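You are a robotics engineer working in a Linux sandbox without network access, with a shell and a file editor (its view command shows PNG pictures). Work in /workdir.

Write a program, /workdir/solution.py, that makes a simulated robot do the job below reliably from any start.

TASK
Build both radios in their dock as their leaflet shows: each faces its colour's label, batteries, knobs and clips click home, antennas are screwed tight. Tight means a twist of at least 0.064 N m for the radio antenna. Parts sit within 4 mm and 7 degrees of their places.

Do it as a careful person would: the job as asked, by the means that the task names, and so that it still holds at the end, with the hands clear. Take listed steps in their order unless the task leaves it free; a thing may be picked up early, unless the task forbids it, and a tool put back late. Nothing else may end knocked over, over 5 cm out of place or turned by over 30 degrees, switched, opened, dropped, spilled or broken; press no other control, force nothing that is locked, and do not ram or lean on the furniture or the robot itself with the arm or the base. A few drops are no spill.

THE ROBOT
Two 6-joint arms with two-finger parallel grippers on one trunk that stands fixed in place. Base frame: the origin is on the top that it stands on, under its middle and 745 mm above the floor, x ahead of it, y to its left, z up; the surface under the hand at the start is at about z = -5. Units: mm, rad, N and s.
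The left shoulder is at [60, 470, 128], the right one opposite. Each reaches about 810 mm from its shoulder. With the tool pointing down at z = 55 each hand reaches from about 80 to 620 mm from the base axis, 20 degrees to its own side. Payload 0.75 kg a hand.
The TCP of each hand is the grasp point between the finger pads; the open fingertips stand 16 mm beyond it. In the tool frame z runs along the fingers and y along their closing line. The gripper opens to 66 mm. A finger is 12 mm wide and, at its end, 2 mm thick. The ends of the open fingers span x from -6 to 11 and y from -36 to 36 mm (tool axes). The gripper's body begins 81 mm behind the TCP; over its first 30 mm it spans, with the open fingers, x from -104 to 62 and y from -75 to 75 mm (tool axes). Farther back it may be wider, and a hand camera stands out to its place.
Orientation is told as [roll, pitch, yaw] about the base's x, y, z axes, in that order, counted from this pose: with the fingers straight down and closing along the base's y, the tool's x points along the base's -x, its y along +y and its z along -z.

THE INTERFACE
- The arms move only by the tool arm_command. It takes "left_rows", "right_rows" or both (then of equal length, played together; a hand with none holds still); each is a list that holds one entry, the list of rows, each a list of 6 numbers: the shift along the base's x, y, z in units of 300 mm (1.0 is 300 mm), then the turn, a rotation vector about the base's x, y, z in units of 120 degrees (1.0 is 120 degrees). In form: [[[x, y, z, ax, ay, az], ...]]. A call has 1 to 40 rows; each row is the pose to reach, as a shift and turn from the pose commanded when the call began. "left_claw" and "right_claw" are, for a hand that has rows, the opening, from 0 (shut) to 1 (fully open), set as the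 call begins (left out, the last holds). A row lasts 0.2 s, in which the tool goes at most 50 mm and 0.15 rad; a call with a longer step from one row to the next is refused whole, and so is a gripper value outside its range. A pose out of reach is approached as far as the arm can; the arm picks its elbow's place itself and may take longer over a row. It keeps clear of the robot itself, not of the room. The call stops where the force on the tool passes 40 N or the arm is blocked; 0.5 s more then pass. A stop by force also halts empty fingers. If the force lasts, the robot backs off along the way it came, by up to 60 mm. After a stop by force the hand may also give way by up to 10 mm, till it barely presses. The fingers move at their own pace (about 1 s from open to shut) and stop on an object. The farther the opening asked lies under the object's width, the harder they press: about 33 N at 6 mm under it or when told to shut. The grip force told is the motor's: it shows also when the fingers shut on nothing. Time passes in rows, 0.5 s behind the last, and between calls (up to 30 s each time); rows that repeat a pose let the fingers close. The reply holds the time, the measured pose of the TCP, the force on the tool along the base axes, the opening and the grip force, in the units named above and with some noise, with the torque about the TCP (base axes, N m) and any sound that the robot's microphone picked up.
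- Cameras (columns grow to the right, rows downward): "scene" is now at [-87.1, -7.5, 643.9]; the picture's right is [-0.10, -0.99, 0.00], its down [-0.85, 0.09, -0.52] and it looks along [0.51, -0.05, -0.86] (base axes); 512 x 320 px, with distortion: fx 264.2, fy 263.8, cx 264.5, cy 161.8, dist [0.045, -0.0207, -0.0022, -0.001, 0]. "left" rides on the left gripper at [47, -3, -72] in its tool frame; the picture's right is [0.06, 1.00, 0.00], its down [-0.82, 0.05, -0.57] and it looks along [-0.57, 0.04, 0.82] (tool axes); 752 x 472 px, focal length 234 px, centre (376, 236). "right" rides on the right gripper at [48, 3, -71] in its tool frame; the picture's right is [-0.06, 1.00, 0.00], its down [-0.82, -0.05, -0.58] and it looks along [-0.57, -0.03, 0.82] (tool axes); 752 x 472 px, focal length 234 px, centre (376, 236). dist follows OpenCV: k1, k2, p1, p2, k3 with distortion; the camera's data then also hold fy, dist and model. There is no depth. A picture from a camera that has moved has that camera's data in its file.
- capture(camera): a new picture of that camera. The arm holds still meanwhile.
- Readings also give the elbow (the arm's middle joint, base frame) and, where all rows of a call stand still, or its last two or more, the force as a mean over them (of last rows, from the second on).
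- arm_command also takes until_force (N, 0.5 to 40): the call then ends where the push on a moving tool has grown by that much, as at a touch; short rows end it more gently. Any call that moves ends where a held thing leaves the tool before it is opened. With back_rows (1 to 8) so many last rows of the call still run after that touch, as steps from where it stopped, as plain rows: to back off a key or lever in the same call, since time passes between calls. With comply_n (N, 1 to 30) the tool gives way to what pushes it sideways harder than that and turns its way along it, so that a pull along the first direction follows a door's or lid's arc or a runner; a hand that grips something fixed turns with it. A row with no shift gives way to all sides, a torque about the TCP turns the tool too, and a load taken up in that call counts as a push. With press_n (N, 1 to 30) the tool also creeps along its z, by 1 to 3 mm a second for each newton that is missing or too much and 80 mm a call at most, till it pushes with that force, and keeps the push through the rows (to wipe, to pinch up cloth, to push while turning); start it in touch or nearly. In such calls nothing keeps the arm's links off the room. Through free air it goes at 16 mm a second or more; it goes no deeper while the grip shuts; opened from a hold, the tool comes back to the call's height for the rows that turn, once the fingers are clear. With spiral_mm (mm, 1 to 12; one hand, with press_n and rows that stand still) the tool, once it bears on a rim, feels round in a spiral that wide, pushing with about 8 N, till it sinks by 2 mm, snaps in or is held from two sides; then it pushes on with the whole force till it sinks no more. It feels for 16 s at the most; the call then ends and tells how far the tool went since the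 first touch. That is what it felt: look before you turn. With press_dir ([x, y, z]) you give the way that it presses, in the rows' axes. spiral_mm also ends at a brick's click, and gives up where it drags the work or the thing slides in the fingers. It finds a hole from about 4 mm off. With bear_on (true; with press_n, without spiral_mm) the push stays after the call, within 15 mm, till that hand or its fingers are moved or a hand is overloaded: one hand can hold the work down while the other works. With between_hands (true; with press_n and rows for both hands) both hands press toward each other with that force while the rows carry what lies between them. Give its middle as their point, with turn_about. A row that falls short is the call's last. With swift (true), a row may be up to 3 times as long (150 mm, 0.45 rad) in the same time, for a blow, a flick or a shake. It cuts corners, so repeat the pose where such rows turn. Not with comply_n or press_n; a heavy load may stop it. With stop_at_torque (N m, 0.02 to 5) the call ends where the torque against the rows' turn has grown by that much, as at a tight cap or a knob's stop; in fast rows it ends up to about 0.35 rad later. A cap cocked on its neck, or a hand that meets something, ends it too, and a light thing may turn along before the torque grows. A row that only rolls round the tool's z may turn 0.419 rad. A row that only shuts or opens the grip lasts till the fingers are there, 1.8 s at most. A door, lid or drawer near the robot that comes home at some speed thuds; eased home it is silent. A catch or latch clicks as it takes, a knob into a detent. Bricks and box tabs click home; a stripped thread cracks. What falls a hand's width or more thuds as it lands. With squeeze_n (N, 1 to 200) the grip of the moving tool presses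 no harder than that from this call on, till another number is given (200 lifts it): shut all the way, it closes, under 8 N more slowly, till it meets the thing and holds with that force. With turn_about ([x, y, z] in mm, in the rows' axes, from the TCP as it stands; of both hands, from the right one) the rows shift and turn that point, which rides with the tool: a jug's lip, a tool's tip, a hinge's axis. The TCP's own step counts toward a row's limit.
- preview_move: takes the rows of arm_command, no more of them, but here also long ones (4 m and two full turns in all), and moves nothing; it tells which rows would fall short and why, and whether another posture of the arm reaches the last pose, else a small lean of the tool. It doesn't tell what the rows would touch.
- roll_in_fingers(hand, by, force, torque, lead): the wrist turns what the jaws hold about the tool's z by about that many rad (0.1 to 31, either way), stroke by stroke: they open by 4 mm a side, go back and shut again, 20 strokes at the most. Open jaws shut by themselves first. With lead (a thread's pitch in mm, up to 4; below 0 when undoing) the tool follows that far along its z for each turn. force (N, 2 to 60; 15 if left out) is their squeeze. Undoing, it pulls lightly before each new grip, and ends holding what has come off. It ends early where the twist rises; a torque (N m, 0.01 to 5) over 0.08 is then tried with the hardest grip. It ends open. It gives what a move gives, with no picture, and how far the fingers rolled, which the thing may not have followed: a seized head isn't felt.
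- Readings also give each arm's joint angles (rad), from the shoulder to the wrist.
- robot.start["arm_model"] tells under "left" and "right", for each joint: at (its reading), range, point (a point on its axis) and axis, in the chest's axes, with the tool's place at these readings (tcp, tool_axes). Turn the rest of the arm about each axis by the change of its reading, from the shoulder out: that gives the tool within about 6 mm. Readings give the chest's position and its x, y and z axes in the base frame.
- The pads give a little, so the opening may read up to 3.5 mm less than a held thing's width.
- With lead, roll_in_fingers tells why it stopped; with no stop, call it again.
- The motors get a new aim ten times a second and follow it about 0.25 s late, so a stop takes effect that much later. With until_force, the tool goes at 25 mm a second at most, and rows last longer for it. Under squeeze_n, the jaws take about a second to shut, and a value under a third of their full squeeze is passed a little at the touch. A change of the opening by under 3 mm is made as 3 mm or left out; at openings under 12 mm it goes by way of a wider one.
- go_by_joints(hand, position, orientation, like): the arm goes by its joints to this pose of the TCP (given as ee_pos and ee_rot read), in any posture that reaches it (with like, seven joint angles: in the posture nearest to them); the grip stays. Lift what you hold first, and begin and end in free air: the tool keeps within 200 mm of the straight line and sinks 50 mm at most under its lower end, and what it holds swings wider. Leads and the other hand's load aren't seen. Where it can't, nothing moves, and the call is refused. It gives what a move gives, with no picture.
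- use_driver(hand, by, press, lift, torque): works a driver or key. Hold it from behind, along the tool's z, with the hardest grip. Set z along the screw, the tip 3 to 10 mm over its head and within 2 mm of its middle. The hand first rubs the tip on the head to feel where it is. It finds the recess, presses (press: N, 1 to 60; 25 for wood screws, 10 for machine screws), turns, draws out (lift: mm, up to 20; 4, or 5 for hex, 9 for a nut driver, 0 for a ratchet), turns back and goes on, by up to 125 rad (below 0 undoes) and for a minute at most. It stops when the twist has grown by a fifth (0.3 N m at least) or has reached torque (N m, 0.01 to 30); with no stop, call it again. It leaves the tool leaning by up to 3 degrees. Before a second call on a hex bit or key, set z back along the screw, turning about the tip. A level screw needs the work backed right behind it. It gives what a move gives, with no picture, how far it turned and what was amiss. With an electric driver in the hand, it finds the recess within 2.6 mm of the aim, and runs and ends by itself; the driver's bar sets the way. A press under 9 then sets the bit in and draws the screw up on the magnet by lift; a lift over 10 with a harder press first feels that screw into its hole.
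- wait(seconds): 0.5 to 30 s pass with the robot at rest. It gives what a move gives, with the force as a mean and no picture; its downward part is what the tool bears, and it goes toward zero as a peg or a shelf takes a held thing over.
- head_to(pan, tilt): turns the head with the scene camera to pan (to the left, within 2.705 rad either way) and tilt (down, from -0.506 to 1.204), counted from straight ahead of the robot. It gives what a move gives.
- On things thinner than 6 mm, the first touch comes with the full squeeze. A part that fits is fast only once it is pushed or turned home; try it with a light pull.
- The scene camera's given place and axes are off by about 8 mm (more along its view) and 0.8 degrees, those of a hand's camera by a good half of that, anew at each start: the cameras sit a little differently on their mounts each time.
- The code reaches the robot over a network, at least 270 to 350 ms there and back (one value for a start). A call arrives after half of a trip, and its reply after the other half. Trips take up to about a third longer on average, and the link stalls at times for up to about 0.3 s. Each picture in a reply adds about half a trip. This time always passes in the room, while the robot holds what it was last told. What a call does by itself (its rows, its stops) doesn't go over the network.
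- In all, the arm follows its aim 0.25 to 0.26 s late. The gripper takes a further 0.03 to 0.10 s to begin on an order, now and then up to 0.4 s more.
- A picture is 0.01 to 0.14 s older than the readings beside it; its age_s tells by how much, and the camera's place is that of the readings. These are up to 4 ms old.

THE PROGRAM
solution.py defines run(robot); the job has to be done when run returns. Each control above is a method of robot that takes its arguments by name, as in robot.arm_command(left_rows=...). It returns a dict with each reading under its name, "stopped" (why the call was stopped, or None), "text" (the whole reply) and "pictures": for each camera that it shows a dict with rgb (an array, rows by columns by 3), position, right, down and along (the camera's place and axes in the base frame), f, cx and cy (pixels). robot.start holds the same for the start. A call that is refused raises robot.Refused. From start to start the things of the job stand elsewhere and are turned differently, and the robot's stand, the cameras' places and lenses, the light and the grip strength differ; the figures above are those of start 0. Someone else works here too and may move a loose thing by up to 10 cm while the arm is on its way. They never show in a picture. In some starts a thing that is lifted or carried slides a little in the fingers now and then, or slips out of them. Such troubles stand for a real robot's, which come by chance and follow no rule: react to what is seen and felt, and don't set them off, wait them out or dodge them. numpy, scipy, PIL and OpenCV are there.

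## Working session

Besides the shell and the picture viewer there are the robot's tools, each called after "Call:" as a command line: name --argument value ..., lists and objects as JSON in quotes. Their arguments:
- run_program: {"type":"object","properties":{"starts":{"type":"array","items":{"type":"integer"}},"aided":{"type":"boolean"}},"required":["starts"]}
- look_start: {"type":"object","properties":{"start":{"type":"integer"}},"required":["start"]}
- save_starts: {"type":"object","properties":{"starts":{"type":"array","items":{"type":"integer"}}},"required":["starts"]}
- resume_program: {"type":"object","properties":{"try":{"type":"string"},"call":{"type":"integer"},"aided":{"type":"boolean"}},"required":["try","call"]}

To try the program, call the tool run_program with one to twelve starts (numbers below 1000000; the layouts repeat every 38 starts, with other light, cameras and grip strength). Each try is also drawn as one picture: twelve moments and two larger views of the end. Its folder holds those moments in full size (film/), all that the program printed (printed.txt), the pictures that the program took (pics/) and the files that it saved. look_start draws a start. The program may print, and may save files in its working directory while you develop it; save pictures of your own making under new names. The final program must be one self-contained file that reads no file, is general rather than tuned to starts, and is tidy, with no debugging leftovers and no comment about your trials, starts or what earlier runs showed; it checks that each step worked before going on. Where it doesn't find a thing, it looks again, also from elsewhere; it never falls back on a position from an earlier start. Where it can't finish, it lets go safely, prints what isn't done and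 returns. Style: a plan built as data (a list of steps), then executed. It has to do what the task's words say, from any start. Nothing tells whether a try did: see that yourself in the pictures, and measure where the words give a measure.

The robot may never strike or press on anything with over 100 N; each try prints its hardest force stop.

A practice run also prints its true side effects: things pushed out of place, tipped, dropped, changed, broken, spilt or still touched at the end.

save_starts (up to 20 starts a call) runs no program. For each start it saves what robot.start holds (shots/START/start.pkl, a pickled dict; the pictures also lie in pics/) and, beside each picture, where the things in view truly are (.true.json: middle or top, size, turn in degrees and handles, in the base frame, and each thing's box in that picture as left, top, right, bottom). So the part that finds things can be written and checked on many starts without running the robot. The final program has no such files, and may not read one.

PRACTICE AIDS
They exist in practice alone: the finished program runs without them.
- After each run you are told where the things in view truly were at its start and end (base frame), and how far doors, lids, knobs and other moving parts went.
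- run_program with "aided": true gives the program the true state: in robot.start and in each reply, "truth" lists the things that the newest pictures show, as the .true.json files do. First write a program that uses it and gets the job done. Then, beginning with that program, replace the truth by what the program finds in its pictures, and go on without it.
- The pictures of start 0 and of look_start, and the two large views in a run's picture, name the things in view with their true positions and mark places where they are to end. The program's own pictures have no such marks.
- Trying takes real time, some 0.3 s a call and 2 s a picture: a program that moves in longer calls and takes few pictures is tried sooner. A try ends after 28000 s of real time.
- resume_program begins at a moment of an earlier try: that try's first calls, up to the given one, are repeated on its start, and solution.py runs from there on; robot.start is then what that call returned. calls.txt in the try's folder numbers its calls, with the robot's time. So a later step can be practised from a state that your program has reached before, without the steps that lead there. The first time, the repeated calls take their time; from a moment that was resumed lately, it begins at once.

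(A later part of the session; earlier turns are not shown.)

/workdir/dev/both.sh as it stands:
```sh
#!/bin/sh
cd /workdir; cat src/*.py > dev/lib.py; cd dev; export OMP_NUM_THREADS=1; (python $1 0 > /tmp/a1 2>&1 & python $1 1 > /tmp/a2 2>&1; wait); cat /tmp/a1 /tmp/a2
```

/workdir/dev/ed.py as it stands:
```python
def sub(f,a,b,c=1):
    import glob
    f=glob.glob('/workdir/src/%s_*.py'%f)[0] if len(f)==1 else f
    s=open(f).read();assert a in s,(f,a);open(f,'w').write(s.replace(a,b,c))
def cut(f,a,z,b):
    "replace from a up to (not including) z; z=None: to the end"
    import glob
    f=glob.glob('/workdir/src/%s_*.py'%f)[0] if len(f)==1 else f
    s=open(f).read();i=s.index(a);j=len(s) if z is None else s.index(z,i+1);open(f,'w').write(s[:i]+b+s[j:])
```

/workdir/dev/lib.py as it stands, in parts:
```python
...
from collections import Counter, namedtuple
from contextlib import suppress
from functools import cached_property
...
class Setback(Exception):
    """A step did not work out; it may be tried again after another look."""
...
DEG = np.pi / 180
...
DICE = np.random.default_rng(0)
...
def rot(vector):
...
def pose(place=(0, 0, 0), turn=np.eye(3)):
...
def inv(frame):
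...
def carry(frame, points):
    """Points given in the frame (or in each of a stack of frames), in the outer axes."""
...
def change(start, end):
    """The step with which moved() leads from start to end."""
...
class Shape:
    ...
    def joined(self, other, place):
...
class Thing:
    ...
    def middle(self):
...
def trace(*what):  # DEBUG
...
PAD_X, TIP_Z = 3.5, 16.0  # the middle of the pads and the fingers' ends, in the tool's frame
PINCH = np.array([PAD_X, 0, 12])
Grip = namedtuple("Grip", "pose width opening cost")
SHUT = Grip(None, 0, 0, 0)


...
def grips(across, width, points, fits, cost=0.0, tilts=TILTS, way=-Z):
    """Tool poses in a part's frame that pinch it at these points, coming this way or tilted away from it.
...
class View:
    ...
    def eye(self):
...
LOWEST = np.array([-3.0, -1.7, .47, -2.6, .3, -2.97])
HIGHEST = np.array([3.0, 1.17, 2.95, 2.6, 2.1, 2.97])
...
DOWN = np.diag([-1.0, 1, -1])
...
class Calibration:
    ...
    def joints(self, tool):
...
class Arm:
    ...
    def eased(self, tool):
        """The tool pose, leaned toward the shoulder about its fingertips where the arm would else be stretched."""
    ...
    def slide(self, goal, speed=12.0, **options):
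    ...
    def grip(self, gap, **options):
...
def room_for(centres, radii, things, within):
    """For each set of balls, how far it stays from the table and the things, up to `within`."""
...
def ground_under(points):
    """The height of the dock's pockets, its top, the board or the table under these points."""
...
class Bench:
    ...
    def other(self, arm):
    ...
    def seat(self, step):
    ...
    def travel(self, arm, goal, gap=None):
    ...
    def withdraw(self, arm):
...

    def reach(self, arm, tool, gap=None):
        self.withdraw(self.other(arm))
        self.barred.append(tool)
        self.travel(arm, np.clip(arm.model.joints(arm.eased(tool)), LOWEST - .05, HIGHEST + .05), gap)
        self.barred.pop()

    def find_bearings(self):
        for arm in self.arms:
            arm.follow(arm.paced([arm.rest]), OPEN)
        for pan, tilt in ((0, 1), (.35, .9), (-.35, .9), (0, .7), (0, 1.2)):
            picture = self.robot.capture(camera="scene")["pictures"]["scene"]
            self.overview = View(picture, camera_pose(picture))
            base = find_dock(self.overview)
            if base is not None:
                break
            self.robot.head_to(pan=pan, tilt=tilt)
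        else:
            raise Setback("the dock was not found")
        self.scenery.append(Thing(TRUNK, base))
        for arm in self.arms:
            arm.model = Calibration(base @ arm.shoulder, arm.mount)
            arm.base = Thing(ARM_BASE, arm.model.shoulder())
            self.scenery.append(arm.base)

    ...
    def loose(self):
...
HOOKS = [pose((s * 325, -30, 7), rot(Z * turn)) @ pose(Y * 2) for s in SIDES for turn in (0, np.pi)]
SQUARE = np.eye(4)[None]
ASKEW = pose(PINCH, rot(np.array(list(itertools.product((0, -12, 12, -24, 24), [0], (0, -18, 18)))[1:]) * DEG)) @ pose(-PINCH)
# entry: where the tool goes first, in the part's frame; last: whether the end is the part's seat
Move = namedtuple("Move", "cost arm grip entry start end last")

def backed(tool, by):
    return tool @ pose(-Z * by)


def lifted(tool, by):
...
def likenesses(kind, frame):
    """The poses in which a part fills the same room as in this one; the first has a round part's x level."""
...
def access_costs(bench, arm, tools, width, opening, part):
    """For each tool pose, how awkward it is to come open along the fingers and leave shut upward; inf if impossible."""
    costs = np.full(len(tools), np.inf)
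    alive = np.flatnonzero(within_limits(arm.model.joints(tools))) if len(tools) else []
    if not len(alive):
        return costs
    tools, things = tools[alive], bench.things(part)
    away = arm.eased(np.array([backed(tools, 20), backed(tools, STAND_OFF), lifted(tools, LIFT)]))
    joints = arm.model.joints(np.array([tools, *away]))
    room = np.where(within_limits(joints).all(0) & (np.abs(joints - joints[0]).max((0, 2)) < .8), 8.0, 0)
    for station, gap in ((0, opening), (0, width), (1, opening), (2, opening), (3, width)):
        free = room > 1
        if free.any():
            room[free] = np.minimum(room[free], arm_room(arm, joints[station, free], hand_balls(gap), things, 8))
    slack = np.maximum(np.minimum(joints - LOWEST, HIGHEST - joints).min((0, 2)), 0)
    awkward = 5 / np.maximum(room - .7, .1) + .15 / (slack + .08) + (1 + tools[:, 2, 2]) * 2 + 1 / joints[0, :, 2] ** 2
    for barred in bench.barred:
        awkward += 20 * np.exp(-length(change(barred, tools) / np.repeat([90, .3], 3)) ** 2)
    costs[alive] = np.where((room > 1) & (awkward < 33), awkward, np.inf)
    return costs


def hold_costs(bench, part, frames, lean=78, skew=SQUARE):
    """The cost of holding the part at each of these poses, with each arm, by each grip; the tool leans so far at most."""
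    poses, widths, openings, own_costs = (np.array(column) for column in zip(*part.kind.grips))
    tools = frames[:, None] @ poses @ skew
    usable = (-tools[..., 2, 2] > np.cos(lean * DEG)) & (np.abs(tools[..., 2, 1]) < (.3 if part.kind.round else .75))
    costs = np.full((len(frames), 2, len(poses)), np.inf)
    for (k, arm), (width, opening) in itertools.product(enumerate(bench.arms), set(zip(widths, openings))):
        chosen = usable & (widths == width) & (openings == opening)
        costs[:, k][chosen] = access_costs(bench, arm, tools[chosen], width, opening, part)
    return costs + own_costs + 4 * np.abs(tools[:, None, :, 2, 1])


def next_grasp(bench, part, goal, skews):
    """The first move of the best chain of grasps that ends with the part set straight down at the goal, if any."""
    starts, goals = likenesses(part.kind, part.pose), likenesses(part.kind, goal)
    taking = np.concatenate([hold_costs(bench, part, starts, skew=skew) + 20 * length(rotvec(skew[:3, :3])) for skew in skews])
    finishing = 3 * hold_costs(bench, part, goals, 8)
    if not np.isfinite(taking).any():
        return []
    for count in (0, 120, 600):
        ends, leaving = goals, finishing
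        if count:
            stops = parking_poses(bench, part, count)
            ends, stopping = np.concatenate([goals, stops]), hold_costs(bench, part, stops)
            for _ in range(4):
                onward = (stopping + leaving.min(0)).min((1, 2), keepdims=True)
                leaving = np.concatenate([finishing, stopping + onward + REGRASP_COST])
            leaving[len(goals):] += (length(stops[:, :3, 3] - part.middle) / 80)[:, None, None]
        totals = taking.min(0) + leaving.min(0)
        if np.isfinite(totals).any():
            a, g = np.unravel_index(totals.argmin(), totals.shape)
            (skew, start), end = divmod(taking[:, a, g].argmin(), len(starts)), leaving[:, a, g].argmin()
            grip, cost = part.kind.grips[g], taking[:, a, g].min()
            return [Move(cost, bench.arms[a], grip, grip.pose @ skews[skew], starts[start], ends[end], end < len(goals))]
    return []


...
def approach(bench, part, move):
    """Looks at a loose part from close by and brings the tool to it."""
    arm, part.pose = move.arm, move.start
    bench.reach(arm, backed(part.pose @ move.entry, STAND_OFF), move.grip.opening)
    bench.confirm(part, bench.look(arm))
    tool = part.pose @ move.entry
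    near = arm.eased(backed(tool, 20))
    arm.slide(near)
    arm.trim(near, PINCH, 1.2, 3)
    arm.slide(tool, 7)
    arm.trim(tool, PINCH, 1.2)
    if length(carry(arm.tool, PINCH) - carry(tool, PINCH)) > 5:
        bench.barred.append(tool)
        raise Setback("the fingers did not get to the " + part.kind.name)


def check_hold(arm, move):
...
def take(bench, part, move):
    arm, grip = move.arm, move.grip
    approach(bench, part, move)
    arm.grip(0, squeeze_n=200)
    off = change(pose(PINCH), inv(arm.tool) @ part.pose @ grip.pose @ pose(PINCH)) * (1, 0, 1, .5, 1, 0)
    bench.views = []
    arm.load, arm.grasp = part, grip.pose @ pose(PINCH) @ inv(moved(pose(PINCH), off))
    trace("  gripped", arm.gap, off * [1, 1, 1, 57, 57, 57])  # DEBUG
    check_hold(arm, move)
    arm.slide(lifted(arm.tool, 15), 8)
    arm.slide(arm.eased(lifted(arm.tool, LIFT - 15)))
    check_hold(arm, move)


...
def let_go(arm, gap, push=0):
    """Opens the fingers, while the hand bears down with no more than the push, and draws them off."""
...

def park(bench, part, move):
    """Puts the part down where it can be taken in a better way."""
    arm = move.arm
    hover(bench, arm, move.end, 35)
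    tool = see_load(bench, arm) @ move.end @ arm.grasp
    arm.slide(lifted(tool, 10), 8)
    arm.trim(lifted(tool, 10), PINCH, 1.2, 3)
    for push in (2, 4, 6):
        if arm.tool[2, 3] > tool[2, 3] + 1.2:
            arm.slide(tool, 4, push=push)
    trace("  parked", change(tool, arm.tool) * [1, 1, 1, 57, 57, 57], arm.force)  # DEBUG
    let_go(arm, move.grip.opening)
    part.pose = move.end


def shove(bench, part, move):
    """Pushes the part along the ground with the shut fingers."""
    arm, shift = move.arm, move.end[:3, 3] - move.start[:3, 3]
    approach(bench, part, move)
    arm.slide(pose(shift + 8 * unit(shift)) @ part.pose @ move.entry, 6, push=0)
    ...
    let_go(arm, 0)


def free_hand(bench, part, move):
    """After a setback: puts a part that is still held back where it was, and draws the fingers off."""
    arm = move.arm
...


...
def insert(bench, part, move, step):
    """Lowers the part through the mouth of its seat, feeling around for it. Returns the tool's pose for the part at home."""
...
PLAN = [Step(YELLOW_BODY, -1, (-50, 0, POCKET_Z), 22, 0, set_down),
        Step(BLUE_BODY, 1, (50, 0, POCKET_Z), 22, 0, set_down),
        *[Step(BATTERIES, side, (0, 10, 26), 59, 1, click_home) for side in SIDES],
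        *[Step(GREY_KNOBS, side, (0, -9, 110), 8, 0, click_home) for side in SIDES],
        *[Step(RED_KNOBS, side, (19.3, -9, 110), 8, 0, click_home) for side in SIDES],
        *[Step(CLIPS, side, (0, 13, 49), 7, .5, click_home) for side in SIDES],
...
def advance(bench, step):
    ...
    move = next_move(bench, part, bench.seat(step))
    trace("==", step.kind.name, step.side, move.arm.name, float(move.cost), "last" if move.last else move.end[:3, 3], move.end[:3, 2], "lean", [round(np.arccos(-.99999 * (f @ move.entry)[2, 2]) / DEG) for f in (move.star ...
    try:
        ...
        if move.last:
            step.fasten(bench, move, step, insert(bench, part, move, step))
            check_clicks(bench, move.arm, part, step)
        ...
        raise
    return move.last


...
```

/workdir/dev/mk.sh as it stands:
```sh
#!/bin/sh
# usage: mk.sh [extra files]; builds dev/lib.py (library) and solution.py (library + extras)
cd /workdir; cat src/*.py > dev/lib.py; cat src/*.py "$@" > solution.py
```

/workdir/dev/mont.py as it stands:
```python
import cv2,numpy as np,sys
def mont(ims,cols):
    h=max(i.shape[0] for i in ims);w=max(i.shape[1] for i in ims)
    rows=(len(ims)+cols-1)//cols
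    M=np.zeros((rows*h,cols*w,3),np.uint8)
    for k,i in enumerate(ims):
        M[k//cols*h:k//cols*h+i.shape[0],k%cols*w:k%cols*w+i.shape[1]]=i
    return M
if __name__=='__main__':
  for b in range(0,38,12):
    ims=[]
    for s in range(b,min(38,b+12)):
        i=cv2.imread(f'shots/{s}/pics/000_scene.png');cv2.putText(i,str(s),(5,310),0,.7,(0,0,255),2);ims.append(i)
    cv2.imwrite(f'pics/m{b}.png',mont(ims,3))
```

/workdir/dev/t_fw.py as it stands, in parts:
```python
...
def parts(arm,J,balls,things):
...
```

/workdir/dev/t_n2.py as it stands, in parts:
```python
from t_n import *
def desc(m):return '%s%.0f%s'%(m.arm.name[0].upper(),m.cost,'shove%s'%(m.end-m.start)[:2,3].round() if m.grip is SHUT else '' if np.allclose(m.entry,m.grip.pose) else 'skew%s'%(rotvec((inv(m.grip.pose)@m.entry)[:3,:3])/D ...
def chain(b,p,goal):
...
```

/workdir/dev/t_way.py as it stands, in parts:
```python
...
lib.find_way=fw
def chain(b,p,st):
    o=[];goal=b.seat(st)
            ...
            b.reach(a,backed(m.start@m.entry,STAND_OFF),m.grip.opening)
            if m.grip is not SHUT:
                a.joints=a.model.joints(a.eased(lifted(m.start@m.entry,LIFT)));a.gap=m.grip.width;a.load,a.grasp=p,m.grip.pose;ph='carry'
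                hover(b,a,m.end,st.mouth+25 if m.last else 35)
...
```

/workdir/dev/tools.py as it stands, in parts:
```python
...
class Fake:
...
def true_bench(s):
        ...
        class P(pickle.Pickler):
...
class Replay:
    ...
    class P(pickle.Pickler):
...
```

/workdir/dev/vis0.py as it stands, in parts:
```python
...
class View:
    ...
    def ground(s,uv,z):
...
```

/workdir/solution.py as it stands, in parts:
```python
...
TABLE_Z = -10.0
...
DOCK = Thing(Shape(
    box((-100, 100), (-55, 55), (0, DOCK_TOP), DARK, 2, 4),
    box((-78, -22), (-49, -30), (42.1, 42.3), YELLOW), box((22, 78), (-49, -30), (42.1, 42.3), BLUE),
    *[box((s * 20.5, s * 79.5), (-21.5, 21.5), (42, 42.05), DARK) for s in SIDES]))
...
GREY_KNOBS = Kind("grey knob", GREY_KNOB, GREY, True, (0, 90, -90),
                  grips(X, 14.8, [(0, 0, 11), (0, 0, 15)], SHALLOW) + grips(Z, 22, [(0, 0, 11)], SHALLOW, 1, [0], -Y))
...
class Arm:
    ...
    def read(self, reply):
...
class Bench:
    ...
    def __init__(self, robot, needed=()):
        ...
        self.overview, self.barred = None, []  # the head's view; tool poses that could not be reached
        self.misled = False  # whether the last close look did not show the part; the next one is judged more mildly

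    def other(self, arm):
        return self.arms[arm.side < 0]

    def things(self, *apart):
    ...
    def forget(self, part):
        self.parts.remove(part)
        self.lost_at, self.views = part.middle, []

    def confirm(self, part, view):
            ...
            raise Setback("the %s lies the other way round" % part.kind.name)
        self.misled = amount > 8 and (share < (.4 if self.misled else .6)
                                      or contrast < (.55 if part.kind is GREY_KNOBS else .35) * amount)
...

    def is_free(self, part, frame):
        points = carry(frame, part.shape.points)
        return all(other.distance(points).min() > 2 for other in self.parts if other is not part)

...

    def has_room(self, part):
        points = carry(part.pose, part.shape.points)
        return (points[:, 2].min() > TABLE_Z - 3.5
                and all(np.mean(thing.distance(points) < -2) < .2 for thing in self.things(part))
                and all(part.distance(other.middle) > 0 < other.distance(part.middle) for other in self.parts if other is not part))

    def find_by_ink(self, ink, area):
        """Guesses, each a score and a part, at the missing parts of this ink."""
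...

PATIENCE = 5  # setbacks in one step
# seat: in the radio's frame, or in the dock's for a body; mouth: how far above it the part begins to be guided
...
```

View /workdir/pics/a.png

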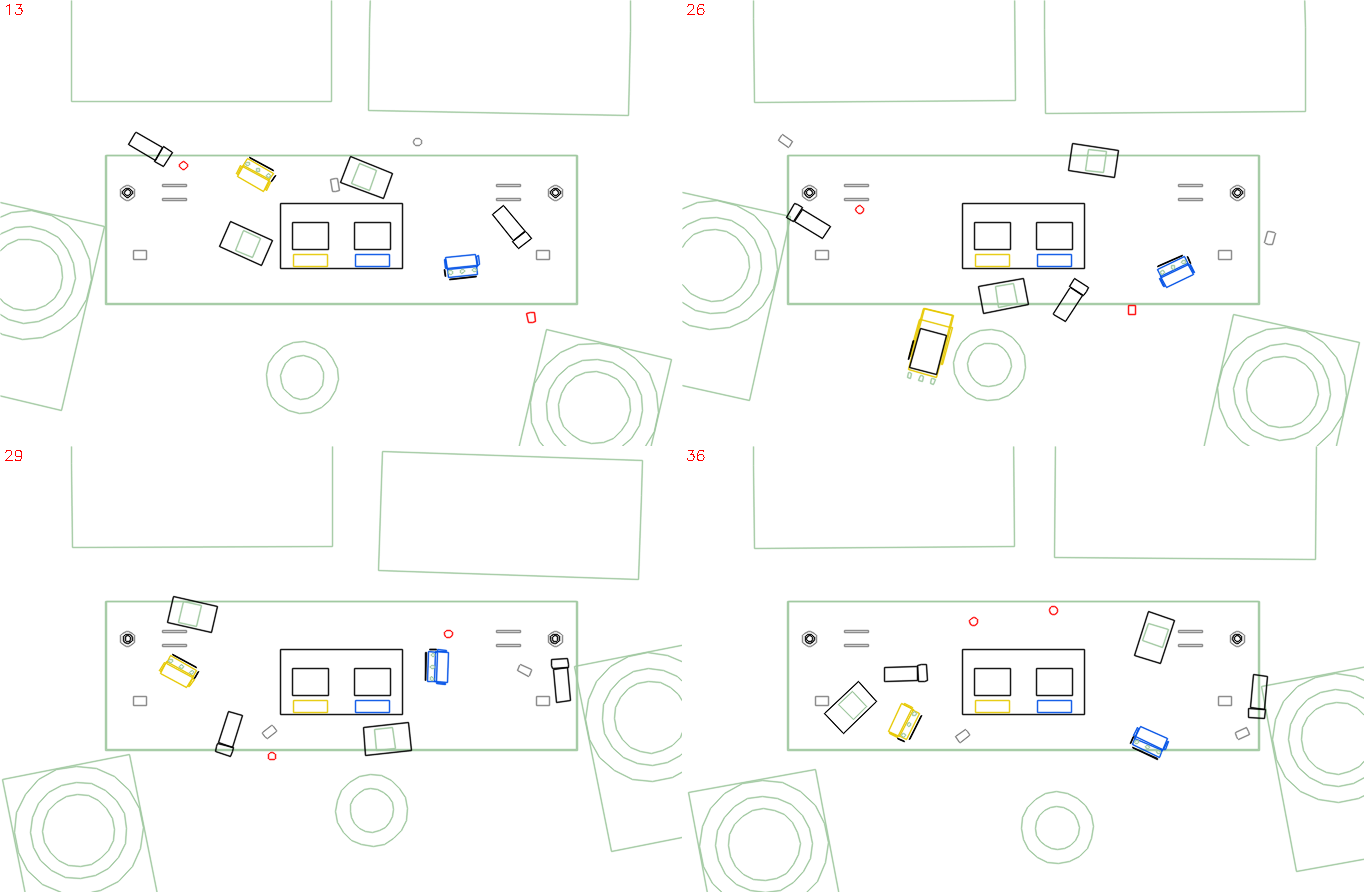

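```bash
cd /workdir && python - <<'E'
import sys;sys.path.insert(0,'dev')
from ed import *
sub('h','(awkward < 33)','(awkward < 60)')
E
cat > dev/t_early.py <<'E'
from tools import *
for s in range(int(sys.argv[1]),38,2):
    b=true_bench(s);b0=true_bench(s);o=[];P=list(b.parts)
    for st in PLAN:
        c=[p for p in b.loose() if p.kind is st.kind]
        if not c:continue
        p=max(c,key=lambda p:p.middle[0]*st.side);p0=b0.parts[P.index(p)]
        h=hold_costs(b,p,likenesses(p.kind,p.pose)).min()
        if h>9:o.append('%s(%d,%d) %.0f early %.0f;'%(p.kind.name,*p.middle[:2],h,hold_costs(b0,p0,likenesses(p.kind,p0.pose)).min()))
        if st.side in b.radios:b.parts.remove(p);h=b.radios[st.side];h.shape=h.shape.joined(p.shape,st.seat)
        else:p.pose=b.seat(st);b.radios[st.side]=p
    if o:print(s,*o)
E
sh dev/both.sh t_early.py
```

```text
16 battery(-38,83) inf early inf; clip(-280,99) inf early inf;
18 red knob(-406,-63) inf early inf;
20 battery(75,87) inf early inf;
22 grey knob(-26,142) 10 early 10;
26 battery(-31,-96) inf early inf; clip(-347,24) inf early inf;
34 battery(14,-104) inf early 4; red knob(403,118) 15 early 15;
36 clip(378,-24) inf early inf;
13 battery(40,93) inf early inf;
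15 battery(-105,113) 10 early 10;
17 battery(346,-69) inf early inf;
29 battery(73,-91) inf early inf; clip(354,3) 10 early 10;
```

```bash
cd /workdir && python - <<'E'
import sys;sys.path.insert(0,'dev')
from ed import *
sub('h','(awkward < 60)','(awkward < 40)')
sub('h','SQUARE = np.eye(4)[None]\n','')
cut('h','ASKEW = ','# entry','''SKEWS = pose(PINCH, rot(np.array(list(itertools.product((0, -12, 12, -24, 24), [0], (0, -18, 18)))) * DEG)) @ pose(-PINCH)
''')
sub('h',', lean=78, skew=SQUARE)',', lean=78)')
sub('h','@ poses @ skew','@ poses')
sub('h','def next_grasp(bench, part, goal, skews)','def next_grasp(bench, part, goal)')
cut('h','    taking = np.concatenate','    if not np.isfinite(taking)','''    taking, finishing = hold_costs(bench, part, starts), 3 * hold_costs(bench, part, goals, 8)
''')
cut('h','            (skew, start), end',None,'''            start, end, grip = taking[:, a, g].argmin(), leaving[:, a, g].argmin(), part.kind.grips[g]
            return [Move(taking[start, a, g], bench.arms[a], grip, starts[start], ends[end], SEAT if end < len(goals) else PARK)]
    return []


def pinches(part):
    """Tool poses, by width and opening, that take the part askew: good enough to drag it."""
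    frames = likenesses(part.kind, part.pose)[:, None, None]
    for size in {(grip.width, grip.opening) for grip in part.kind.grips if grip.opening > grip.width + 9}:
        poses = np.array([grip.pose for grip in part.kind.grips if (grip.width, grip.opening) == size])
        tools = (frames @ poses[:, None] @ SKEWS).reshape(-1, 4, 4)
        yield size, tools[np.abs(tools[:, 2, 1]) < .45]


def pushes(part, ahead, count=700):
    """Tool poses with the shut fingertips behind the part."""
    points = carry(part.pose, part.shape.points)
    centre, height = points.mean(0), points[:, 2].min() + DICE.uniform(5, 9, (count, 1))
    behind = np.max((centre - points) @ ahead - 3 * np.maximum(np.abs((centre - points) @ np.cross(Z, ahead)) - 5, 0))
    tips = centre * (1, 1, 0) + Z * height - (behind + DICE.uniform(4, 20, (count, 1))) * ahead
    turns = rot(DICE.normal(size=(count, 3)) * (.45, .45, 0)) @ rot(Z * DICE.uniform(-np.pi, np.pi, (count, 1))) @ DOWN
    yield (0, 0), pose(tips, turns) @ pose((-PAD_X, 0, -TIP_Z))


def shifts(bench, part):
    """Moves that push or drag a hemmed-in part along the ground; the freer it comes, the less they cost."""
    def easiest(handles):
        for (size, tools), arm in itertools.product(handles, bench.arms):
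            tools = tools[tools[:, 2, 2] < -.5]
            costs = access_costs(bench, arm, tools, *size, part if size[0] else None)
            best = np.argsort(costs)[:min(np.isfinite(costs).sum(), 30)]
            if len(best):
                yield arm, size, tools[best], costs[best]

    things, points, drags = bench.things(part), carry(part.pose, part.shape.points), list(easiest(pinches(part)))
    for ahead in rot(Z * np.arange(0, 360, 20)[:, None] * DEG) @ X:
        handles = drags + list(easiest(pushes(part, ahead)))
        for distance in (30, 55, 90) if handles else ():
            way = pose(np.linspace(0, distance, 9)[:, None] * ahead)
            room, end = room_for(carry(way, points + 6 * Z), 0, things, 4), way[-1] @ part.pose
            if room.min() < min(room[0] - 1, 2):
                break
            gain = np.sort(hold_costs(bench, part, likenesses(part.kind, end)[:1]), None)[:12]
            falls = ground_under(carry(end, part.shape.middle)) < points[:, 2].min() - 5
            for arm, size, tools, costs in handles:
                costs = costs + sum(access_costs(bench, arm, way[k] @ tools, *size, part) for k in (2, 5, 8)) / 2
                cost = costs.min() + np.minimum(gain, 40).mean() + distance / 20 + 8 * falls
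                yield Move(cost, arm, Grip(inv(part.pose) @ tools[costs.argmin()], *size, 0), part.pose, end, SHIFT)


def next_move(bench, part, goal):
    """An easy grasp if there is one; else an awkward one, or a shift along the ground."""
    moves = next_grasp(bench, part, goal)
    if not moves or moves[0].cost > 16:
        moves += [move for move in shifts(bench, part) if move.cost < np.inf]
    if not moves:
        raise Setback("there is no way to take the " + part.kind.name)
    return min(moves, key=lambda move: move.cost)
''')
cut('h','# entry: where','\n\ndef backed','''SEAT, PARK, SHIFT = range(3)  # what a move is for
Move = namedtuple("Move", "cost arm grip start end purpose")
''')
sub('b','SHUT = Grip(None, 0, 0, 0)\n','')
sub('i','move.entry','move.grip.pose',99)
cut('i','def shove(','def free_hand','''def shift(bench, part, move):
    """Pushes or drags the part along the ground."""
    arm, way = move.arm, move.end @ inv(move.start)
    approach(bench, part, move)
    arm.grip(0, squeeze_n=15)
    arm.slide(lifted(way @ part.pose @ move.grip.pose, 1), 6, push=0)
    trace("  shoved", way[:3, 3], change(part.pose @ move.grip.pose, arm.tool)[:3], arm.force, arm.gap)  # DEBUG
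    part.pose, part.views, part.doubtful, bench.views = way @ part.pose, [], True, []
    let_go(arm, move.grip.opening)


''')
sub('i','''    trace("  gripped", arm.gap, off * [1, 1, 1, 57, 57, 57])  # DEBUG
    check_hold(arm, move)
''','''    trace("  gripped", arm.gap, off * [1, 1, 1, 57, 57, 57])  # DEBUG
    with bench.trying(arm.tool):
        check_hold(arm, move)
''')
cut('g','    def reach(','    def find_bearings','''    @contextmanager
    def trying(self, tool):
        """Bars a tool pose from later plans if what is done with it ends in a setback."""
        self.barred.append(tool)
        yield
        self.barred.pop()

    def reach(self, arm, tool, gap=None):
        self.withdraw(self.other(arm))
        with self.trying(tool):
            self.travel(arm, np.clip(arm.model.joints(arm.eased(tool)), LOWEST - .05, HIGHEST + .05), gap)

''')
sub('a','from contextlib import suppress','from contextlib import contextmanager, suppress')
cut('j','    trace("=="','            step.fasten(','''    trace("==", step.kind.name, step.side, move.arm.name, float(move.cost), "last" if move.purpose == SEAT else move.end[:3, 3], move.end[:3, 2], "lean", [round(np.arccos(-.99999 * (f @ move.grip.pose)[2, 2]) / DEG) for f in (move.start, move.end)], move.grip[1:], "SHOVE" if move.purpose == SHIFT else "")  # DEBUG
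    try:
        if move.purpose == SHIFT:
            shift(bench, part, move)
        elif move.purpose == PARK:
            take(bench, part, move)
            park(bench, part, move)
        else:
            take(bench, part, move)
''')
sub('j','''        else:
            park(bench, part, move)
''','')
sub('j','return move.last','return move.purpose == SEAT')
cut('dev/t_n2.py','def desc','def chain','''def desc(m):return '%s%.0f%s'%(m.arm.name[0].upper(),m.cost,'sh%s%s'%('drag' if m.grip.width else 'push',(m.end-m.start)[:2,3].round()) if m.purpose==SHIFT else '')
''')
for f in ('dev/t_n2.py','dev/t_way.py'):sub(f,'m.last','m.purpose==SEAT',9)
sub('dev/t_way.py','m.entry','m.grip.pose',9);sub('dev/t_way.py','m.grip is not SHUT','m.purpose!=SHIFT')
E
rm -f /tmp/fw_*; S="13 17 18 26 29 36 16 20 34" timeout 560 sh dev/both.sh t_way.py
```

```text
13 ba:L15shdrag[ 5. 30.]R5R2 re:R9shpush[-30.   0.]R9shpush[-28. -10.]R6R2 37s
18 re:L26shpush[ 16. -89.]L5L6L2 23s
29 ba:R15shdrag[55.  0.]R3R4R2 23s
16 ba:L13shpush[-55.   0.]L4R3R4L2 cl:L9shpush[28. 10.]L3L5 30s
34 ba:L16shdrag[-90.   0.]L3L6L2 29s
17 ba:R11shpush[-42. -35.]R4R2 27s
26 ba:R13shpush[-55.   0.]L4L2 cl:L16shdrag[28. 10.]L6L3L5 36s
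36 cl:R35shpush[-5. 30.]R6R3R5 27s
20 ba:R11shpush[-42.  35.]L5R2 24s
```

```bash
cd /workdir && python - <<'E'
import sys;sys.path.insert(0,'dev')
from ed import *
cut('g','        self.misled = False','\n\n    def other','''        self.losses = 0  # how often a part was lost since one was last found where it was expected''')
sub('g','''        self.lost_at, self.views = part.middle, []
''','''        self.lost_at, self.views, self.losses = part.middle if self.losses % 3 < 2 else None, [], self.losses + 1
''')
cut('g','        self.misled = amount','\n    def is_free','''        least_share, least_contrast = .4 if self.losses else .6, .55 if part.kind is GREY_KNOBS else .35
        if amount > 8 and (share < least_share or contrast < least_contrast * amount):
            self.forget(part)
            raise Setback("the %s is not where it was" % part.kind.name)
        self.losses = 0
''')
cut('g','    def has_room','    def find_by_ink','''    def has_room(self, part):
        points, others = carry(part.pose, part.shape.points), [other for other in self.parts if other is not part]
        depths = [points[:, 2] - ground_under(points)] + [thing.distance(points) for thing in self.things(part, DOCK)]
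        return (points[:, 2].min() > TABLE_Z - 3.5 and all(np.mean(depth < -2) < .2 for depth in depths)
                and all(part.distance(other.middle) > 0 < other.distance(part.middle) for other in others))

''')
sub('h','''    if not moves:
        raise''','''    if not moves:
        bench.forget(part)
        raise''')
sub('j','PATIENCE = 5','PATIENCE = 8')
E
sh dev/mk.sh dev/x_aid.py dev/x1.py; python -c "import ast;ast.parse(open('solution.py').read())"; rm -f runs/030_*/state*.pkl runs/031_*/state*; grep -n -B8 "not where" runs/032_start9/trace.txt | cut -c1-200 | head -30
```

```text
102-  #447 battery 0.91 true (-367.2 -87.1 11) err (-0.5 -1.3 0.1) tilt 96/97
103-  confirm 0.77 179.68 
104-  gripped 47.2 (0.4 0 0.2 -0.1 -0.7 0)
105-  #458 battery 0.29 moved (-1 0.1 -1.5 0.5 3.3 -0.6) true (-221.4 33.8 36.6) err (-1 -19.2 -2.2) tilt 32/5
106-  parked (-1.7 -1.7 -3.5 -0.8 0.1 0.4) (0.2 0.1 1.6)
107-== battery -1 left 1.62 last (0 0 1) lean [0, 1] (48, 60, 0.5) 
108-  #466 battery 0.02 true (-224.6 23.1 -31.5) err (-0.5 7 30.9) tilt 90/0
109-  confirm -0.07 73.31 
110:! the battery is not where it was
111:!! the battery is not where it was
--
199-! dropped
200-!! dropped
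201-saved state703.pkl at call 697
202-  found battery (165.5 159.5 -0.5) 0.69/0.83 tilt 90 err 2.1
203-  found battery (165.5 159.4 -0.4) 0.68/0.83 tilt 90 err 2.2
204-== battery 1 right 44.83 (101.7 163.6 -0.5) (1 -0.1 0) lean [14, 14] (0, 0, 0) SHOVE
205-  #715 battery 0.60 true (127.1 164.1 -2.5) err (-0.3 -0.5 2) tilt 90/90
206-  confirm 0.34 50.35 
207:! the battery is not where it was
208:!! the battery is not where it was
```

Call:
run_program --starts '[13,16,17,18,26,29,36,21,22]' --aided true

```text
start 13: the program ran to its end; ended at 775 s after 327 calls; force stops 5, the hardest at 58 N; side effects: none; picture: runs/033_start13/film.png
truly, at the start (base frame, mm): yellow radio body middle [301.0, 148.0, 66.0], turned 74.0 degrees; blue radio body middle [234.0, -210.0, 66.0], turned -71.0 degrees; battery pack middle [190.0, 138.0, 15.0], turned 169.0 degrees; grey channel knob middle [314.0, 19.0, 15.0], turned -65.0 degrees; red volume knob middle [289.0, 264.0, 16.0], turned 148.0 degrees; belt clip middle [303.0, 322.0, 7.0], turned -17.0 degrees; radio antenna middle [226.0, 342.0, 50.0], turned -77.0 degrees; battery pack middle [337.0, -28.0, 15.0], turned -8.0 degrees; grey channel knob middle [412.0, -95.0, 8.0], turned 14.0 degrees; red volume knob middle [178.0, -338.0, 5.0], turned 115.0 degrees; belt clip middle [313.0, -274.0, 11.0], turned -38.0 degrees; radio antenna middle [383.0, -330.0, 50.0], turned -77.0 degrees; twin radio dock middle [236.0, -10.0, 28.0], turned -77.0 degrees; white parts board middle [246.0, -7.0, 33.0], turned -77.0 degrees; sauce pump leaflet middle [490.0, 281.0, 130.0], turned -77.0 degrees; radio leaflet middle [581.0, -191.0, 130.0], turned -78.0 degrees
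truly, at the end (base frame, mm): yellow radio body middle [224.0, 39.0, 86.0], turned -77.0 degrees; blue radio body middle [247.0, -60.0, 86.0], turned -77.0 degrees; battery pack middle [234.0, 42.0, 93.0], turned -77.0 degrees; grey channel knob middle [312.0, 22.0, 15.0], turned 115.0 degrees; red volume knob middle [286.0, 258.0, 16.0], turned 147.0 degrees; belt clip middle [317.0, 309.0, 5.0], turned -6.0 degrees; radio antenna middle [226.0, 342.0, 50.0], turned -77.0 degrees; battery pack middle [257.0, -57.0, 93.0], turned -77.0 degrees; grey channel knob middle [412.0, -95.0, 8.0], turned 14.0 degrees; red volume knob middle [178.0, -338.0, 5.0], turned 115.0 degrees; belt clip middle [313.0, -274.0, 11.0], turned -38.0 degrees; radio antenna middle [383.0, -330.0, 50.0], turned -77.0 degrees; sauce pump leaflet middle [490.0, 281.0, 130.0], turned -77.0 degrees
FAILED 4 the part is not in the fingers

start 16: the program ran to its end; ended at 1724 s after 715 calls; force stops 0; side effects: none; picture: runs/033_start16/film.png
truly, at the start (base frame, mm): yellow radio body middle [402.0, 100.0, 60.0], turned -80.0 degrees; blue radio body middle [166.0, 74.0, 60.0], turned -158.0 degrees; battery pack middle [354.0, 74.0, 9.0], turned 4.0 degrees; grey channel knob middle [272.0, 233.0, 8.0], turned -122.0 degrees; red volume knob middle [209.0, 235.0, 10.0], turned -80.0 degrees; belt clip middle [351.0, 317.0, 5.0], turned 10.0 degrees; radio antenna middle [317.0, 379.0, 44.0], turned -86.0 degrees; battery pack middle [388.0, -86.0, 9.0], turned 50.0 degrees; grey channel knob middle [205.0, -179.0, 8.0], turned -119.0 degrees; red volume knob middle [249.0, -291.0, 10.0], turned 28.0 degrees; belt clip middle [257.0, -344.0, -1.0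], turned -10.0 degrees; radio antenna middle [370.0, -309.0, 44.0], turned -86.0 degrees; twin radio dock middle [274.0, 30.0, 22.0], turned -86.0 degrees; sauce pump leaflet middle [569.0, 279.0, 124.0], turned -86.0 degrees; white parts board middle [284.0, 31.0, 27.0], turned -86.0 degrees; radio leaflet middle [568.0, -194.0, 124.0], turned -88.0 degrees
truly, at the end (base frame, mm): yellow radio body middle [270.0, 79.0, 80.0], turned -88.0 degrees; blue radio body middle [277.0, -20.0, 80.0], turned -88.0 degrees; battery pack middle [288.0, -19.0, 86.0], turned -88.0 degrees; grey channel knob middle [268.0, -21.0, 142.0], turned 7.0 degrees; red volume knob middle [261.0, 60.0, 140.0], turned 112.0 degrees; belt clip middle [283.0, 80.0, 105.0], turned -87.0 degrees; radio antenna middle [260.0, 98.0, 174.0], turned 122.0 degrees; battery pack middle [280.0, 80.0, 86.0], turned -87.0 degrees; grey channel knob middle [261.0, 78.0, 142.0], turned -7.0 degrees; red volume knob middle [269.0, -40.0, 140.0], turned -63.0 degrees; belt clip middle [290.0, -19.0, 105.0], turned -88.0 degrees; radio antenna middle [267.0, -1.0, 174.0], turned -27.0 degrees; sauce pump leaflet middle [569.0, 279.0, 124.0], turned -86.0 degrees

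start 17: the program ran to its end; ended at 1251 s after 541 calls; force stops 0; side effects: none; picture: runs/033_start17/film.png
truly, at the start (base frame, mm): yellow radio body middle [347.0, -61.0, 68.0], turned -51.0 degrees; blue radio body middle [0.0, -98.0, 16.0], turned 92.0 degrees; battery pack middle [331.0, 238.0, 17.0], turned 89.0 degrees; grey channel knob middle [260.0, 159.0, 16.0], turned -160.0 degrees; red volume knob middle [143.0, 191.0, 18.0], turned -141.0 degrees; belt clip middle [120.0, 61.0, 8.0], turned 162.0 degrees; radio antenna middle [314.0, 358.0, 52.0], turned -91.0 degrees; battery pack middle [159.0, -330.0, 17.0], turned 169.0 degrees; grey channel knob middle [342.0, -137.0, 16.0], turned -81.0 degrees; red volume knob middle [140.0, -207.0, 18.0], turned 6.0 degrees; belt clip middle [251.0, -261.0, 22.0], turned -115.0 degrees; radio antenna middle [298.0, -332.0, 52.0], turned -91.0 degrees; twin radio dock middle [236.0, 15.0, 30.0], turned -91.0 degrees; sauce pump leaflet middle [555.0, 232.0, 132.0], turned -91.0 degrees; white parts board middle [246.0, 15.0, 35.0], turned -91.0 degrees; radio leaflet middle [512.0, -306.0, 132.0], turned -96.0 degrees
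truly, at the end (base frame, mm): yellow radio body middle [237.0, 64.0, 88.0], turned -93.0 degrees; blue radio body middle [234.0, -35.0, 88.0], turned -91.0 degrees; battery pack middle [248.0, 64.0, 94.0], turned -94.0 degrees; grey channel knob middle [228.0, 64.0, 150.0], turned -91.0 degrees; red volume knob middle [227.0, 46.0, 148.0], turned -125.0 degrees; belt clip middle [250.0, 64.0, 113.0], turned -93.0 degrees; radio antenna middle [229.0, 84.0, 182.0], turned 12.0 degrees; grey channel knob middle [225.0, -36.0, 150.0], turned 88.0 degrees; red volume knob middle [224.0, -55.0, 148.0], turned -160.0 degrees; belt clip middle [247.0, -36.0, 113.0], turned -91.0 degrees; radio antenna middle [225.0, -16.0, 182.0], turned -41.0 degrees; radio leaflet middle [512.0, -306.0, 132.0], turned -96.0 degrees; sauce pump leaflet middle [555.0, 232.0, 132.0], turned -91.0 degrees

start 18: the program ran to its end; ended at 4081 s after 1296 calls; force stops 0; side effects: none; picture: runs/033_start18/film.png
truly, at the start (base frame, mm): yellow radio body middle [320.0, 133.0, 60.0], turned 103.0 degrees; blue radio body middle [365.0, -367.0, 60.0], turned 15.0 degrees; battery pack middle [192.0, 333.0, 9.0], turned -52.0 degrees; grey channel knob middle [260.0, 251.0, 12.0], turned -32.0 degrees; red volume knob middle [96.0, 346.0, -2.0], turned -172.0 degrees; belt clip middle [120.0, 196.0, 5.0], turned 76.0 degrees; radio antenna middle [241.0, 320.0, 44.0], turned -76.0 degrees; battery pack middle [420.0, -108.0, 8.0], turned 118.0 degrees; grey channel knob middle [235.0, -302.0, 8.0], turned -41.0 degrees; red volume knob middle [359.0, -21.0, 10.0], turned 154.0 degrees; belt clip middle [449.0, -160.0, 5.0], turned -71.0 degrees; radio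 antenna middle [413.0, -348.0, 44.0], turned -76.0 degrees; twin radio dock middle [259.0, -32.0, 22.0], turned -76.0 degrees; white parts board middle [269.0, -29.0, 27.0], turned -76.0 degrees; sauce pump leaflet middle [507.0, 265.0, 124.0], turned -76.0 degrees; radio leaflet middle [610.0, -162.0, 124.0], turned -75.0 degrees
truly, at the end (base frame, mm): yellow radio body middle [246.0, 17.0, 80.0], turned -75.0 degrees; blue radio body middle [271.0, -81.0, 80.0], turned -76.0 degrees; battery pack middle [256.0, 20.0, 86.0], turned -75.0 degrees; grey channel knob middle [260.0, 251.0, 12.0], turned -32.0 degrees; red volume knob middle [96.0, 346.0, -2.0], turned -172.0 degrees; belt clip middle [120.0, 196.0, 5.0], turned 76.0 degrees; radio antenna middle [241.0, 320.0, 44.0], turned -76.0 degrees; battery pack middle [282.0, -79.0, 88.0], turned -77.0 degrees; grey channel knob middle [238.0, 14.0, 143.0], turned -177.0 degrees; red volume knob middle [359.0, -21.0, 10.0], turned 154.0 degrees; belt clip middle [449.0, -160.0, 5.0], turned -71.0 degrees; radio antenna middle [413.0, -348.0, 44.0], turned -76.0 degrees
FAILED 5 row 1 steps farther than a row can; nothing moved

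start 26: the program ran to its end; ended at 1791 s after 799 calls; force stops 1, the hardest at 40 N; side effects: none; picture: runs/033_start26/film.png
truly, at the start (base frame, mm): yellow radio body middle [10.0, 101.0, 13.0], turned -92.0 degrees; blue radio body middle [211.0, -260.0, 62.0], turned 128.0 degrees; battery pack middle [114.0, 2.0, 11.0], turned -157.0 degrees; grey channel knob middle [281.0, 400.0, 0.0], turned -20.0 degrees; red volume knob middle [199.0, 259.0, 12.0], turned -156.0 degrees; belt clip middle [163.0, 336.0, 7.0], turned 161.0 degrees; radio antenna middle [208.0, 344.0, 46.0], turned -77.0 degrees; battery pack middle [358.0, -92.0, 11.0], turned -176.0 degrees; grey channel knob middle [298.0, -397.0, 0.0], turned -93.0 degrees; red volume knob middle [136.0, -205.0, 0.0], turned 102.0 degrees; belt clip middle [131.0, -105.0, 3.0], turned 70.0 degrees; radio antenna middle [358.0, -330.0, 46.0], turned -77.0 degrees; sauce pump leaflet middle [472.0, 279.0, 126.0], turned -77.0 degrees; radio leaflet middle [556.0, -183.0, 126.0], turned -77.0 degrees
truly, at the end (base frame, mm): yellow radio body middle [204.0, 40.0, 82.0], turned -79.0 degrees; blue radio body middle [225.0, -57.0, 82.0], turned -80.0 degrees; battery pack middle [214.0, 42.0, 88.0], turned -79.0 degrees; grey channel knob middle [195.0, 37.0, 144.0], turned -146.0 degrees; red volume knob middle [198.0, 19.0, 142.0], turned 113.0 degrees; belt clip middle [217.0, 42.0, 107.0], turned -79.0 degrees; radio antenna middle [191.0, 57.0, 176.0], turned 55.0 degrees; battery pack middle [236.0, -55.0, 88.0], turned -80.0 degrees; grey channel knob middle [217.0, -60.0, 144.0], turned 25.0 degrees; red volume knob middle [220.0, -78.0, 142.0], turned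 43.0 degrees; belt clip middle [238.0, -55.0, 107.0], turned -80.0 degrees; radio antenna middle [213.0, -40.0, 176.0], turned 11.0 degrees; sauce pump leaflet middle [472.0, 279.0, 126.0], turned -77.0 degrees

start 29: the program ran to its end; ended at 4598 s after 1512 calls; force stops 0; side effects: none; picture: runs/033_start29/film.png
truly, at the start (base frame, mm): yellow radio body middle [280.0, 262.0, 62.0], turned 50.0 degrees; blue radio body middle [206.0, -150.0, 62.0], turned 167.0 degrees; battery pack middle [366.0, 222.0, 11.0], turned -24.0 degrees; grey channel knob middle [156.0, 137.0, 10.0], turned -152.0 degrees; red volume knob middle [117.0, 141.0, 1.0], turned -144.0 degrees; belt clip middle [165.0, 202.0, 6.0], turned -118.0 degrees; radio antenna middle [348.0, 332.0, 45.0], turned -101.0 degrees; battery pack middle [108.0, -47.0, 11.0], turned -5.0 degrees; grey channel knob middle [174.0, -286.0, 10.0], turned -36.0 degrees; red volume knob middle [255.0, -177.0, 11.0], turned -108.0 degrees; belt clip middle [147.0, -341.0, 6.0], turned 84.0 degrees; radio antenna middle [214.0, -344.0, 45.0], turned -101.0 degrees; radio leaflet middle [423.0, -312.0, 125.0], turned -103.0 degrees; sauce pump leaflet middle [564.0, 167.0, 125.0], turned -101.0 degrees
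truly, at the end (base frame, mm): yellow radio body middle [221.0, 57.0, 82.0], turned -101.0 degrees; blue radio body middle [201.0, -41.0, 82.0], turned -101.0 degrees; battery pack middle [232.0, 55.0, 88.0], turned -100.0 degrees; grey channel knob middle [212.0, 57.0, 144.0], turned -20.0 degrees; red volume knob middle [209.0, 39.0, 141.0], turned -53.0 degrees; belt clip middle [234.0, 54.0, 106.0], turned -101.0 degrees; radio antenna middle [348.0, 332.0, 45.0], turned -101.0 degrees; battery pack middle [212.0, -43.0, 88.0], turned -101.0 degrees; grey channel knob middle [192.0, -41.0, 144.0], turned -31.0 degrees; red volume knob middle [189.0, -59.0, 141.0], turned 57.0 degrees; belt clip middle [124.0, -341.0, 6.0], turned 73.0 degrees; radio antenna middle [213.0, -344.0, 45.0], turned -101.0 degrees; radio leaflet middle [423.0, -312.0, 125.0], turned -103.0 degrees
FAILED 9 no clip was found

start 36: the program ran to its end; ended at 1470 s after 700 calls; force stops 0; side effects: none; picture: runs/033_start36/film.png
truly, at the start (base frame, mm): yellow radio body middle [213.0, 212.0, 65.0], turned -37.0 degrees; blue radio body middle [109.0, -172.0, 65.0], turned -125.0 degrees; battery pack middle [252.0, 292.0, 14.0], turned -147.0 degrees; grey channel knob middle [174.0, 123.0, 14.0], turned 26.0 degrees; red volume knob middle [352.0, 72.0, 15.0], turned 132.0 degrees; belt clip middle [289.0, 194.0, 10.0], turned -8.0 degrees; radio antenna middle [373.0, 337.0, 49.0], turned -100.0 degrees; battery pack middle [273.0, -210.0, 14.0], turned -119.0 degrees; grey channel knob middle [95.0, -321.0, 14.0], turned 12.0 degrees; red volume knob middle [346.0, -58.0, 15.0], turned -102.0 degrees; belt clip middle [148.0, -357.0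, 10.0], turned -106.0 degrees; radio antenna middle [247.0, -341.0, 49.0], turned -100.0 degrees; twin radio dock middle [241.0, 11.0, 27.0], turned -100.0 degrees; white parts board middle [251.0, 9.0, 32.0], turned -100.0 degrees; radio leaflet middle [484.0, -300.0, 129.0], turned -101.0 degrees; sauce pump leaflet middle [590.0, 175.0, 129.0], turned -100.0 degrees
truly, at the end (base frame, mm): yellow radio body middle [250.0, 60.0, 85.0], turned -103.0 degrees; blue radio body middle [232.0, -39.0, 85.0], turned -103.0 degrees; battery pack middle [260.0, 58.0, 91.0], turned -102.0 degrees; grey channel knob middle [241.0, 61.0, 148.0], turned -164.0 degrees; red volume knob middle [237.0, 43.0, 145.0], turned 68.0 degrees; belt clip middle [263.0, 57.0, 110.0], turned -102.0 degrees; radio antenna middle [245.0, 81.0, 179.0], turned -91.0 degrees; battery pack middle [242.0, -41.0, 91.0], turned -103.0 degrees; grey channel knob middle [223.0, -38.0, 148.0], turned 77.0 degrees; red volume knob middle [219.0, -56.0, 145.0], turned -44.0 degrees; belt clip middle [244.0, -42.0, 110.0], turned -104.0 degrees; radio antenna middle [227.0, -18.0, 179.0], turned 141.0 degrees; radio leaflet middle [484.0, -300.0, 129.0], turned -101.0 degrees

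start 21: the program ran to its end; ended at 3922 s after 1359 calls; force stops 0; side effects: none; picture: runs/033_start21/film.png
truly, at the start (base frame, mm): yellow radio body middle [413.0, -78.0, 68.0], turned -87.0 degrees; blue radio body middle [286.0, -393.0, 68.0], turned 73.0 degrees; battery pack middle [308.0, 189.0, 17.0], turned 135.0 degrees; grey channel knob middle [421.0, 161.0, 16.0], turned 30.0 degrees; red volume knob middle [178.0, 330.0, 7.0], turned -115.0 degrees; belt clip middle [412.0, 201.0, 10.0], turned -102.0 degrees; radio antenna middle [369.0, 322.0, 51.0], turned -90.0 degrees; battery pack middle [280.0, -249.0, 17.0], turned -85.0 degrees; grey channel knob middle [199.0, -5.0, 16.0], turned 147.0 degrees; red volume knob middle [456.0, -196.0, 6.0], turned -89.0 degrees; belt clip middle [295.0, -188.0, 12.0], turned -54.0 degrees; radio antenna middle [369.0, -368.0, 51.0], turned -90.0 degrees; twin radio dock middle [299.0, -23.0, 30.0], turned -90.0 degrees; white parts board middle [309.0, -23.0, 35.0], turned -90.0 degrees; sauce pump leaflet middle [613.0, 202.0, 131.0], turned -90.0 degrees; radio leaflet middle [579.0, -322.0, 131.0], turned -90.0 degrees
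truly, at the end (base frame, mm): yellow radio body middle [299.0, 27.0, 88.0], turned -92.0 degrees; blue radio body middle [299.0, -72.0, 88.0], turned -90.0 degrees; battery pack middle [311.0, 27.0, 94.0], turned -92.0 degrees; grey channel knob middle [290.0, 27.0, 150.0], turned -95.0 degrees; red volume knob middle [290.0, 8.0, 147.0], turned -14.0 degrees; belt clip middle [312.0, 27.0, 112.0], turned -93.0 degrees; radio antenna middle [291.0, 47.0, 181.0], turned 89.0 degrees; battery pack middle [310.0, -72.0, 94.0], turned -90.0 degrees; grey channel knob middle [290.0, -73.0, 150.0], turned 120.0 degrees; red volume knob middle [290.0, -92.0, 147.0], turned 29.0 degrees; belt clip middle [312.0, -72.0, 112.0], turned -90.0 degrees; radio antenna middle [301.0, -19.0, 58.0], turned 117.0 degrees; radio leaflet middle [579.0, -322.0, 131.0], turned -90.0 degrees
FAILED 11 no antenna was found

start 22: the program ran to its end; ended at 1684 s after 754 calls; force stops 0; side effects: none; picture: runs/033_start22/film.png
truly, at the start (base frame, mm): yellow radio body middle [248.0, 118.0, 67.0], turned 85.0 degrees; blue radio body middle [267.0, -171.0, 67.0], turned 175.0 degrees; battery pack middle [217.0, 234.0, 16.0], turned 88.0 degrees; grey channel knob middle [466.0, 16.0, 5.0], turned 12.0 degrees; red volume knob middle [173.0, 278.0, 5.0], turned 93.0 degrees; belt clip middle [337.0, 156.0, 11.0], turned -109.0 degrees; radio antenna middle [369.0, 328.0, 50.0], turned -85.0 degrees; battery pack middle [278.0, -238.0, 16.0], turned -176.0 degrees; grey channel knob middle [464.0, -328.0, 15.0], turned -7.0 degrees; red volume knob middle [364.0, -267.0, 16.0], turned 63.0 degrees; belt clip middle [255.0, -395.0, 7.0], turned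 70.0 degrees; radio antenna middle [423.0, -360.0, 50.0], turned -85.0 degrees; twin radio dock middle [326.0, -21.0, 29.0], turned -85.0 degrees; white parts board middle [336.0, -21.0, 34.0], turned -85.0 degrees; sauce pump leaflet middle [621.0, 228.0, 130.0], turned -85.0 degrees
truly, at the end (base frame, mm): yellow radio body middle [322.0, 28.0, 87.0], turned -88.0 degrees; blue radio body middle [330.0, -71.0, 87.0], turned -87.0 degrees; battery pack middle [334.0, 29.0, 93.0], turned 93.0 degrees; grey channel knob middle [313.0, 27.0, 149.0], turned -65.0 degrees; red volume knob middle [314.0, 9.0, 146.0], turned -66.0 degrees; belt clip middle [335.0, 29.0, 111.0], turned -87.0 degrees; radio antenna middle [313.0, 47.0, 180.0], turned -9.0 degrees; battery pack middle [341.0, -71.0, 93.0], turned -87.0 degrees; grey channel knob middle [321.0, -73.0, 149.0], turned -100.0 degrees; red volume knob middle [322.0, -91.0, 146.0], turned 45.0 degrees; belt clip middle [343.0, -71.0, 111.0], turned -87.0 degrees; radio antenna middle [320.0, -53.0, 180.0], turned 82.0 degrees
```

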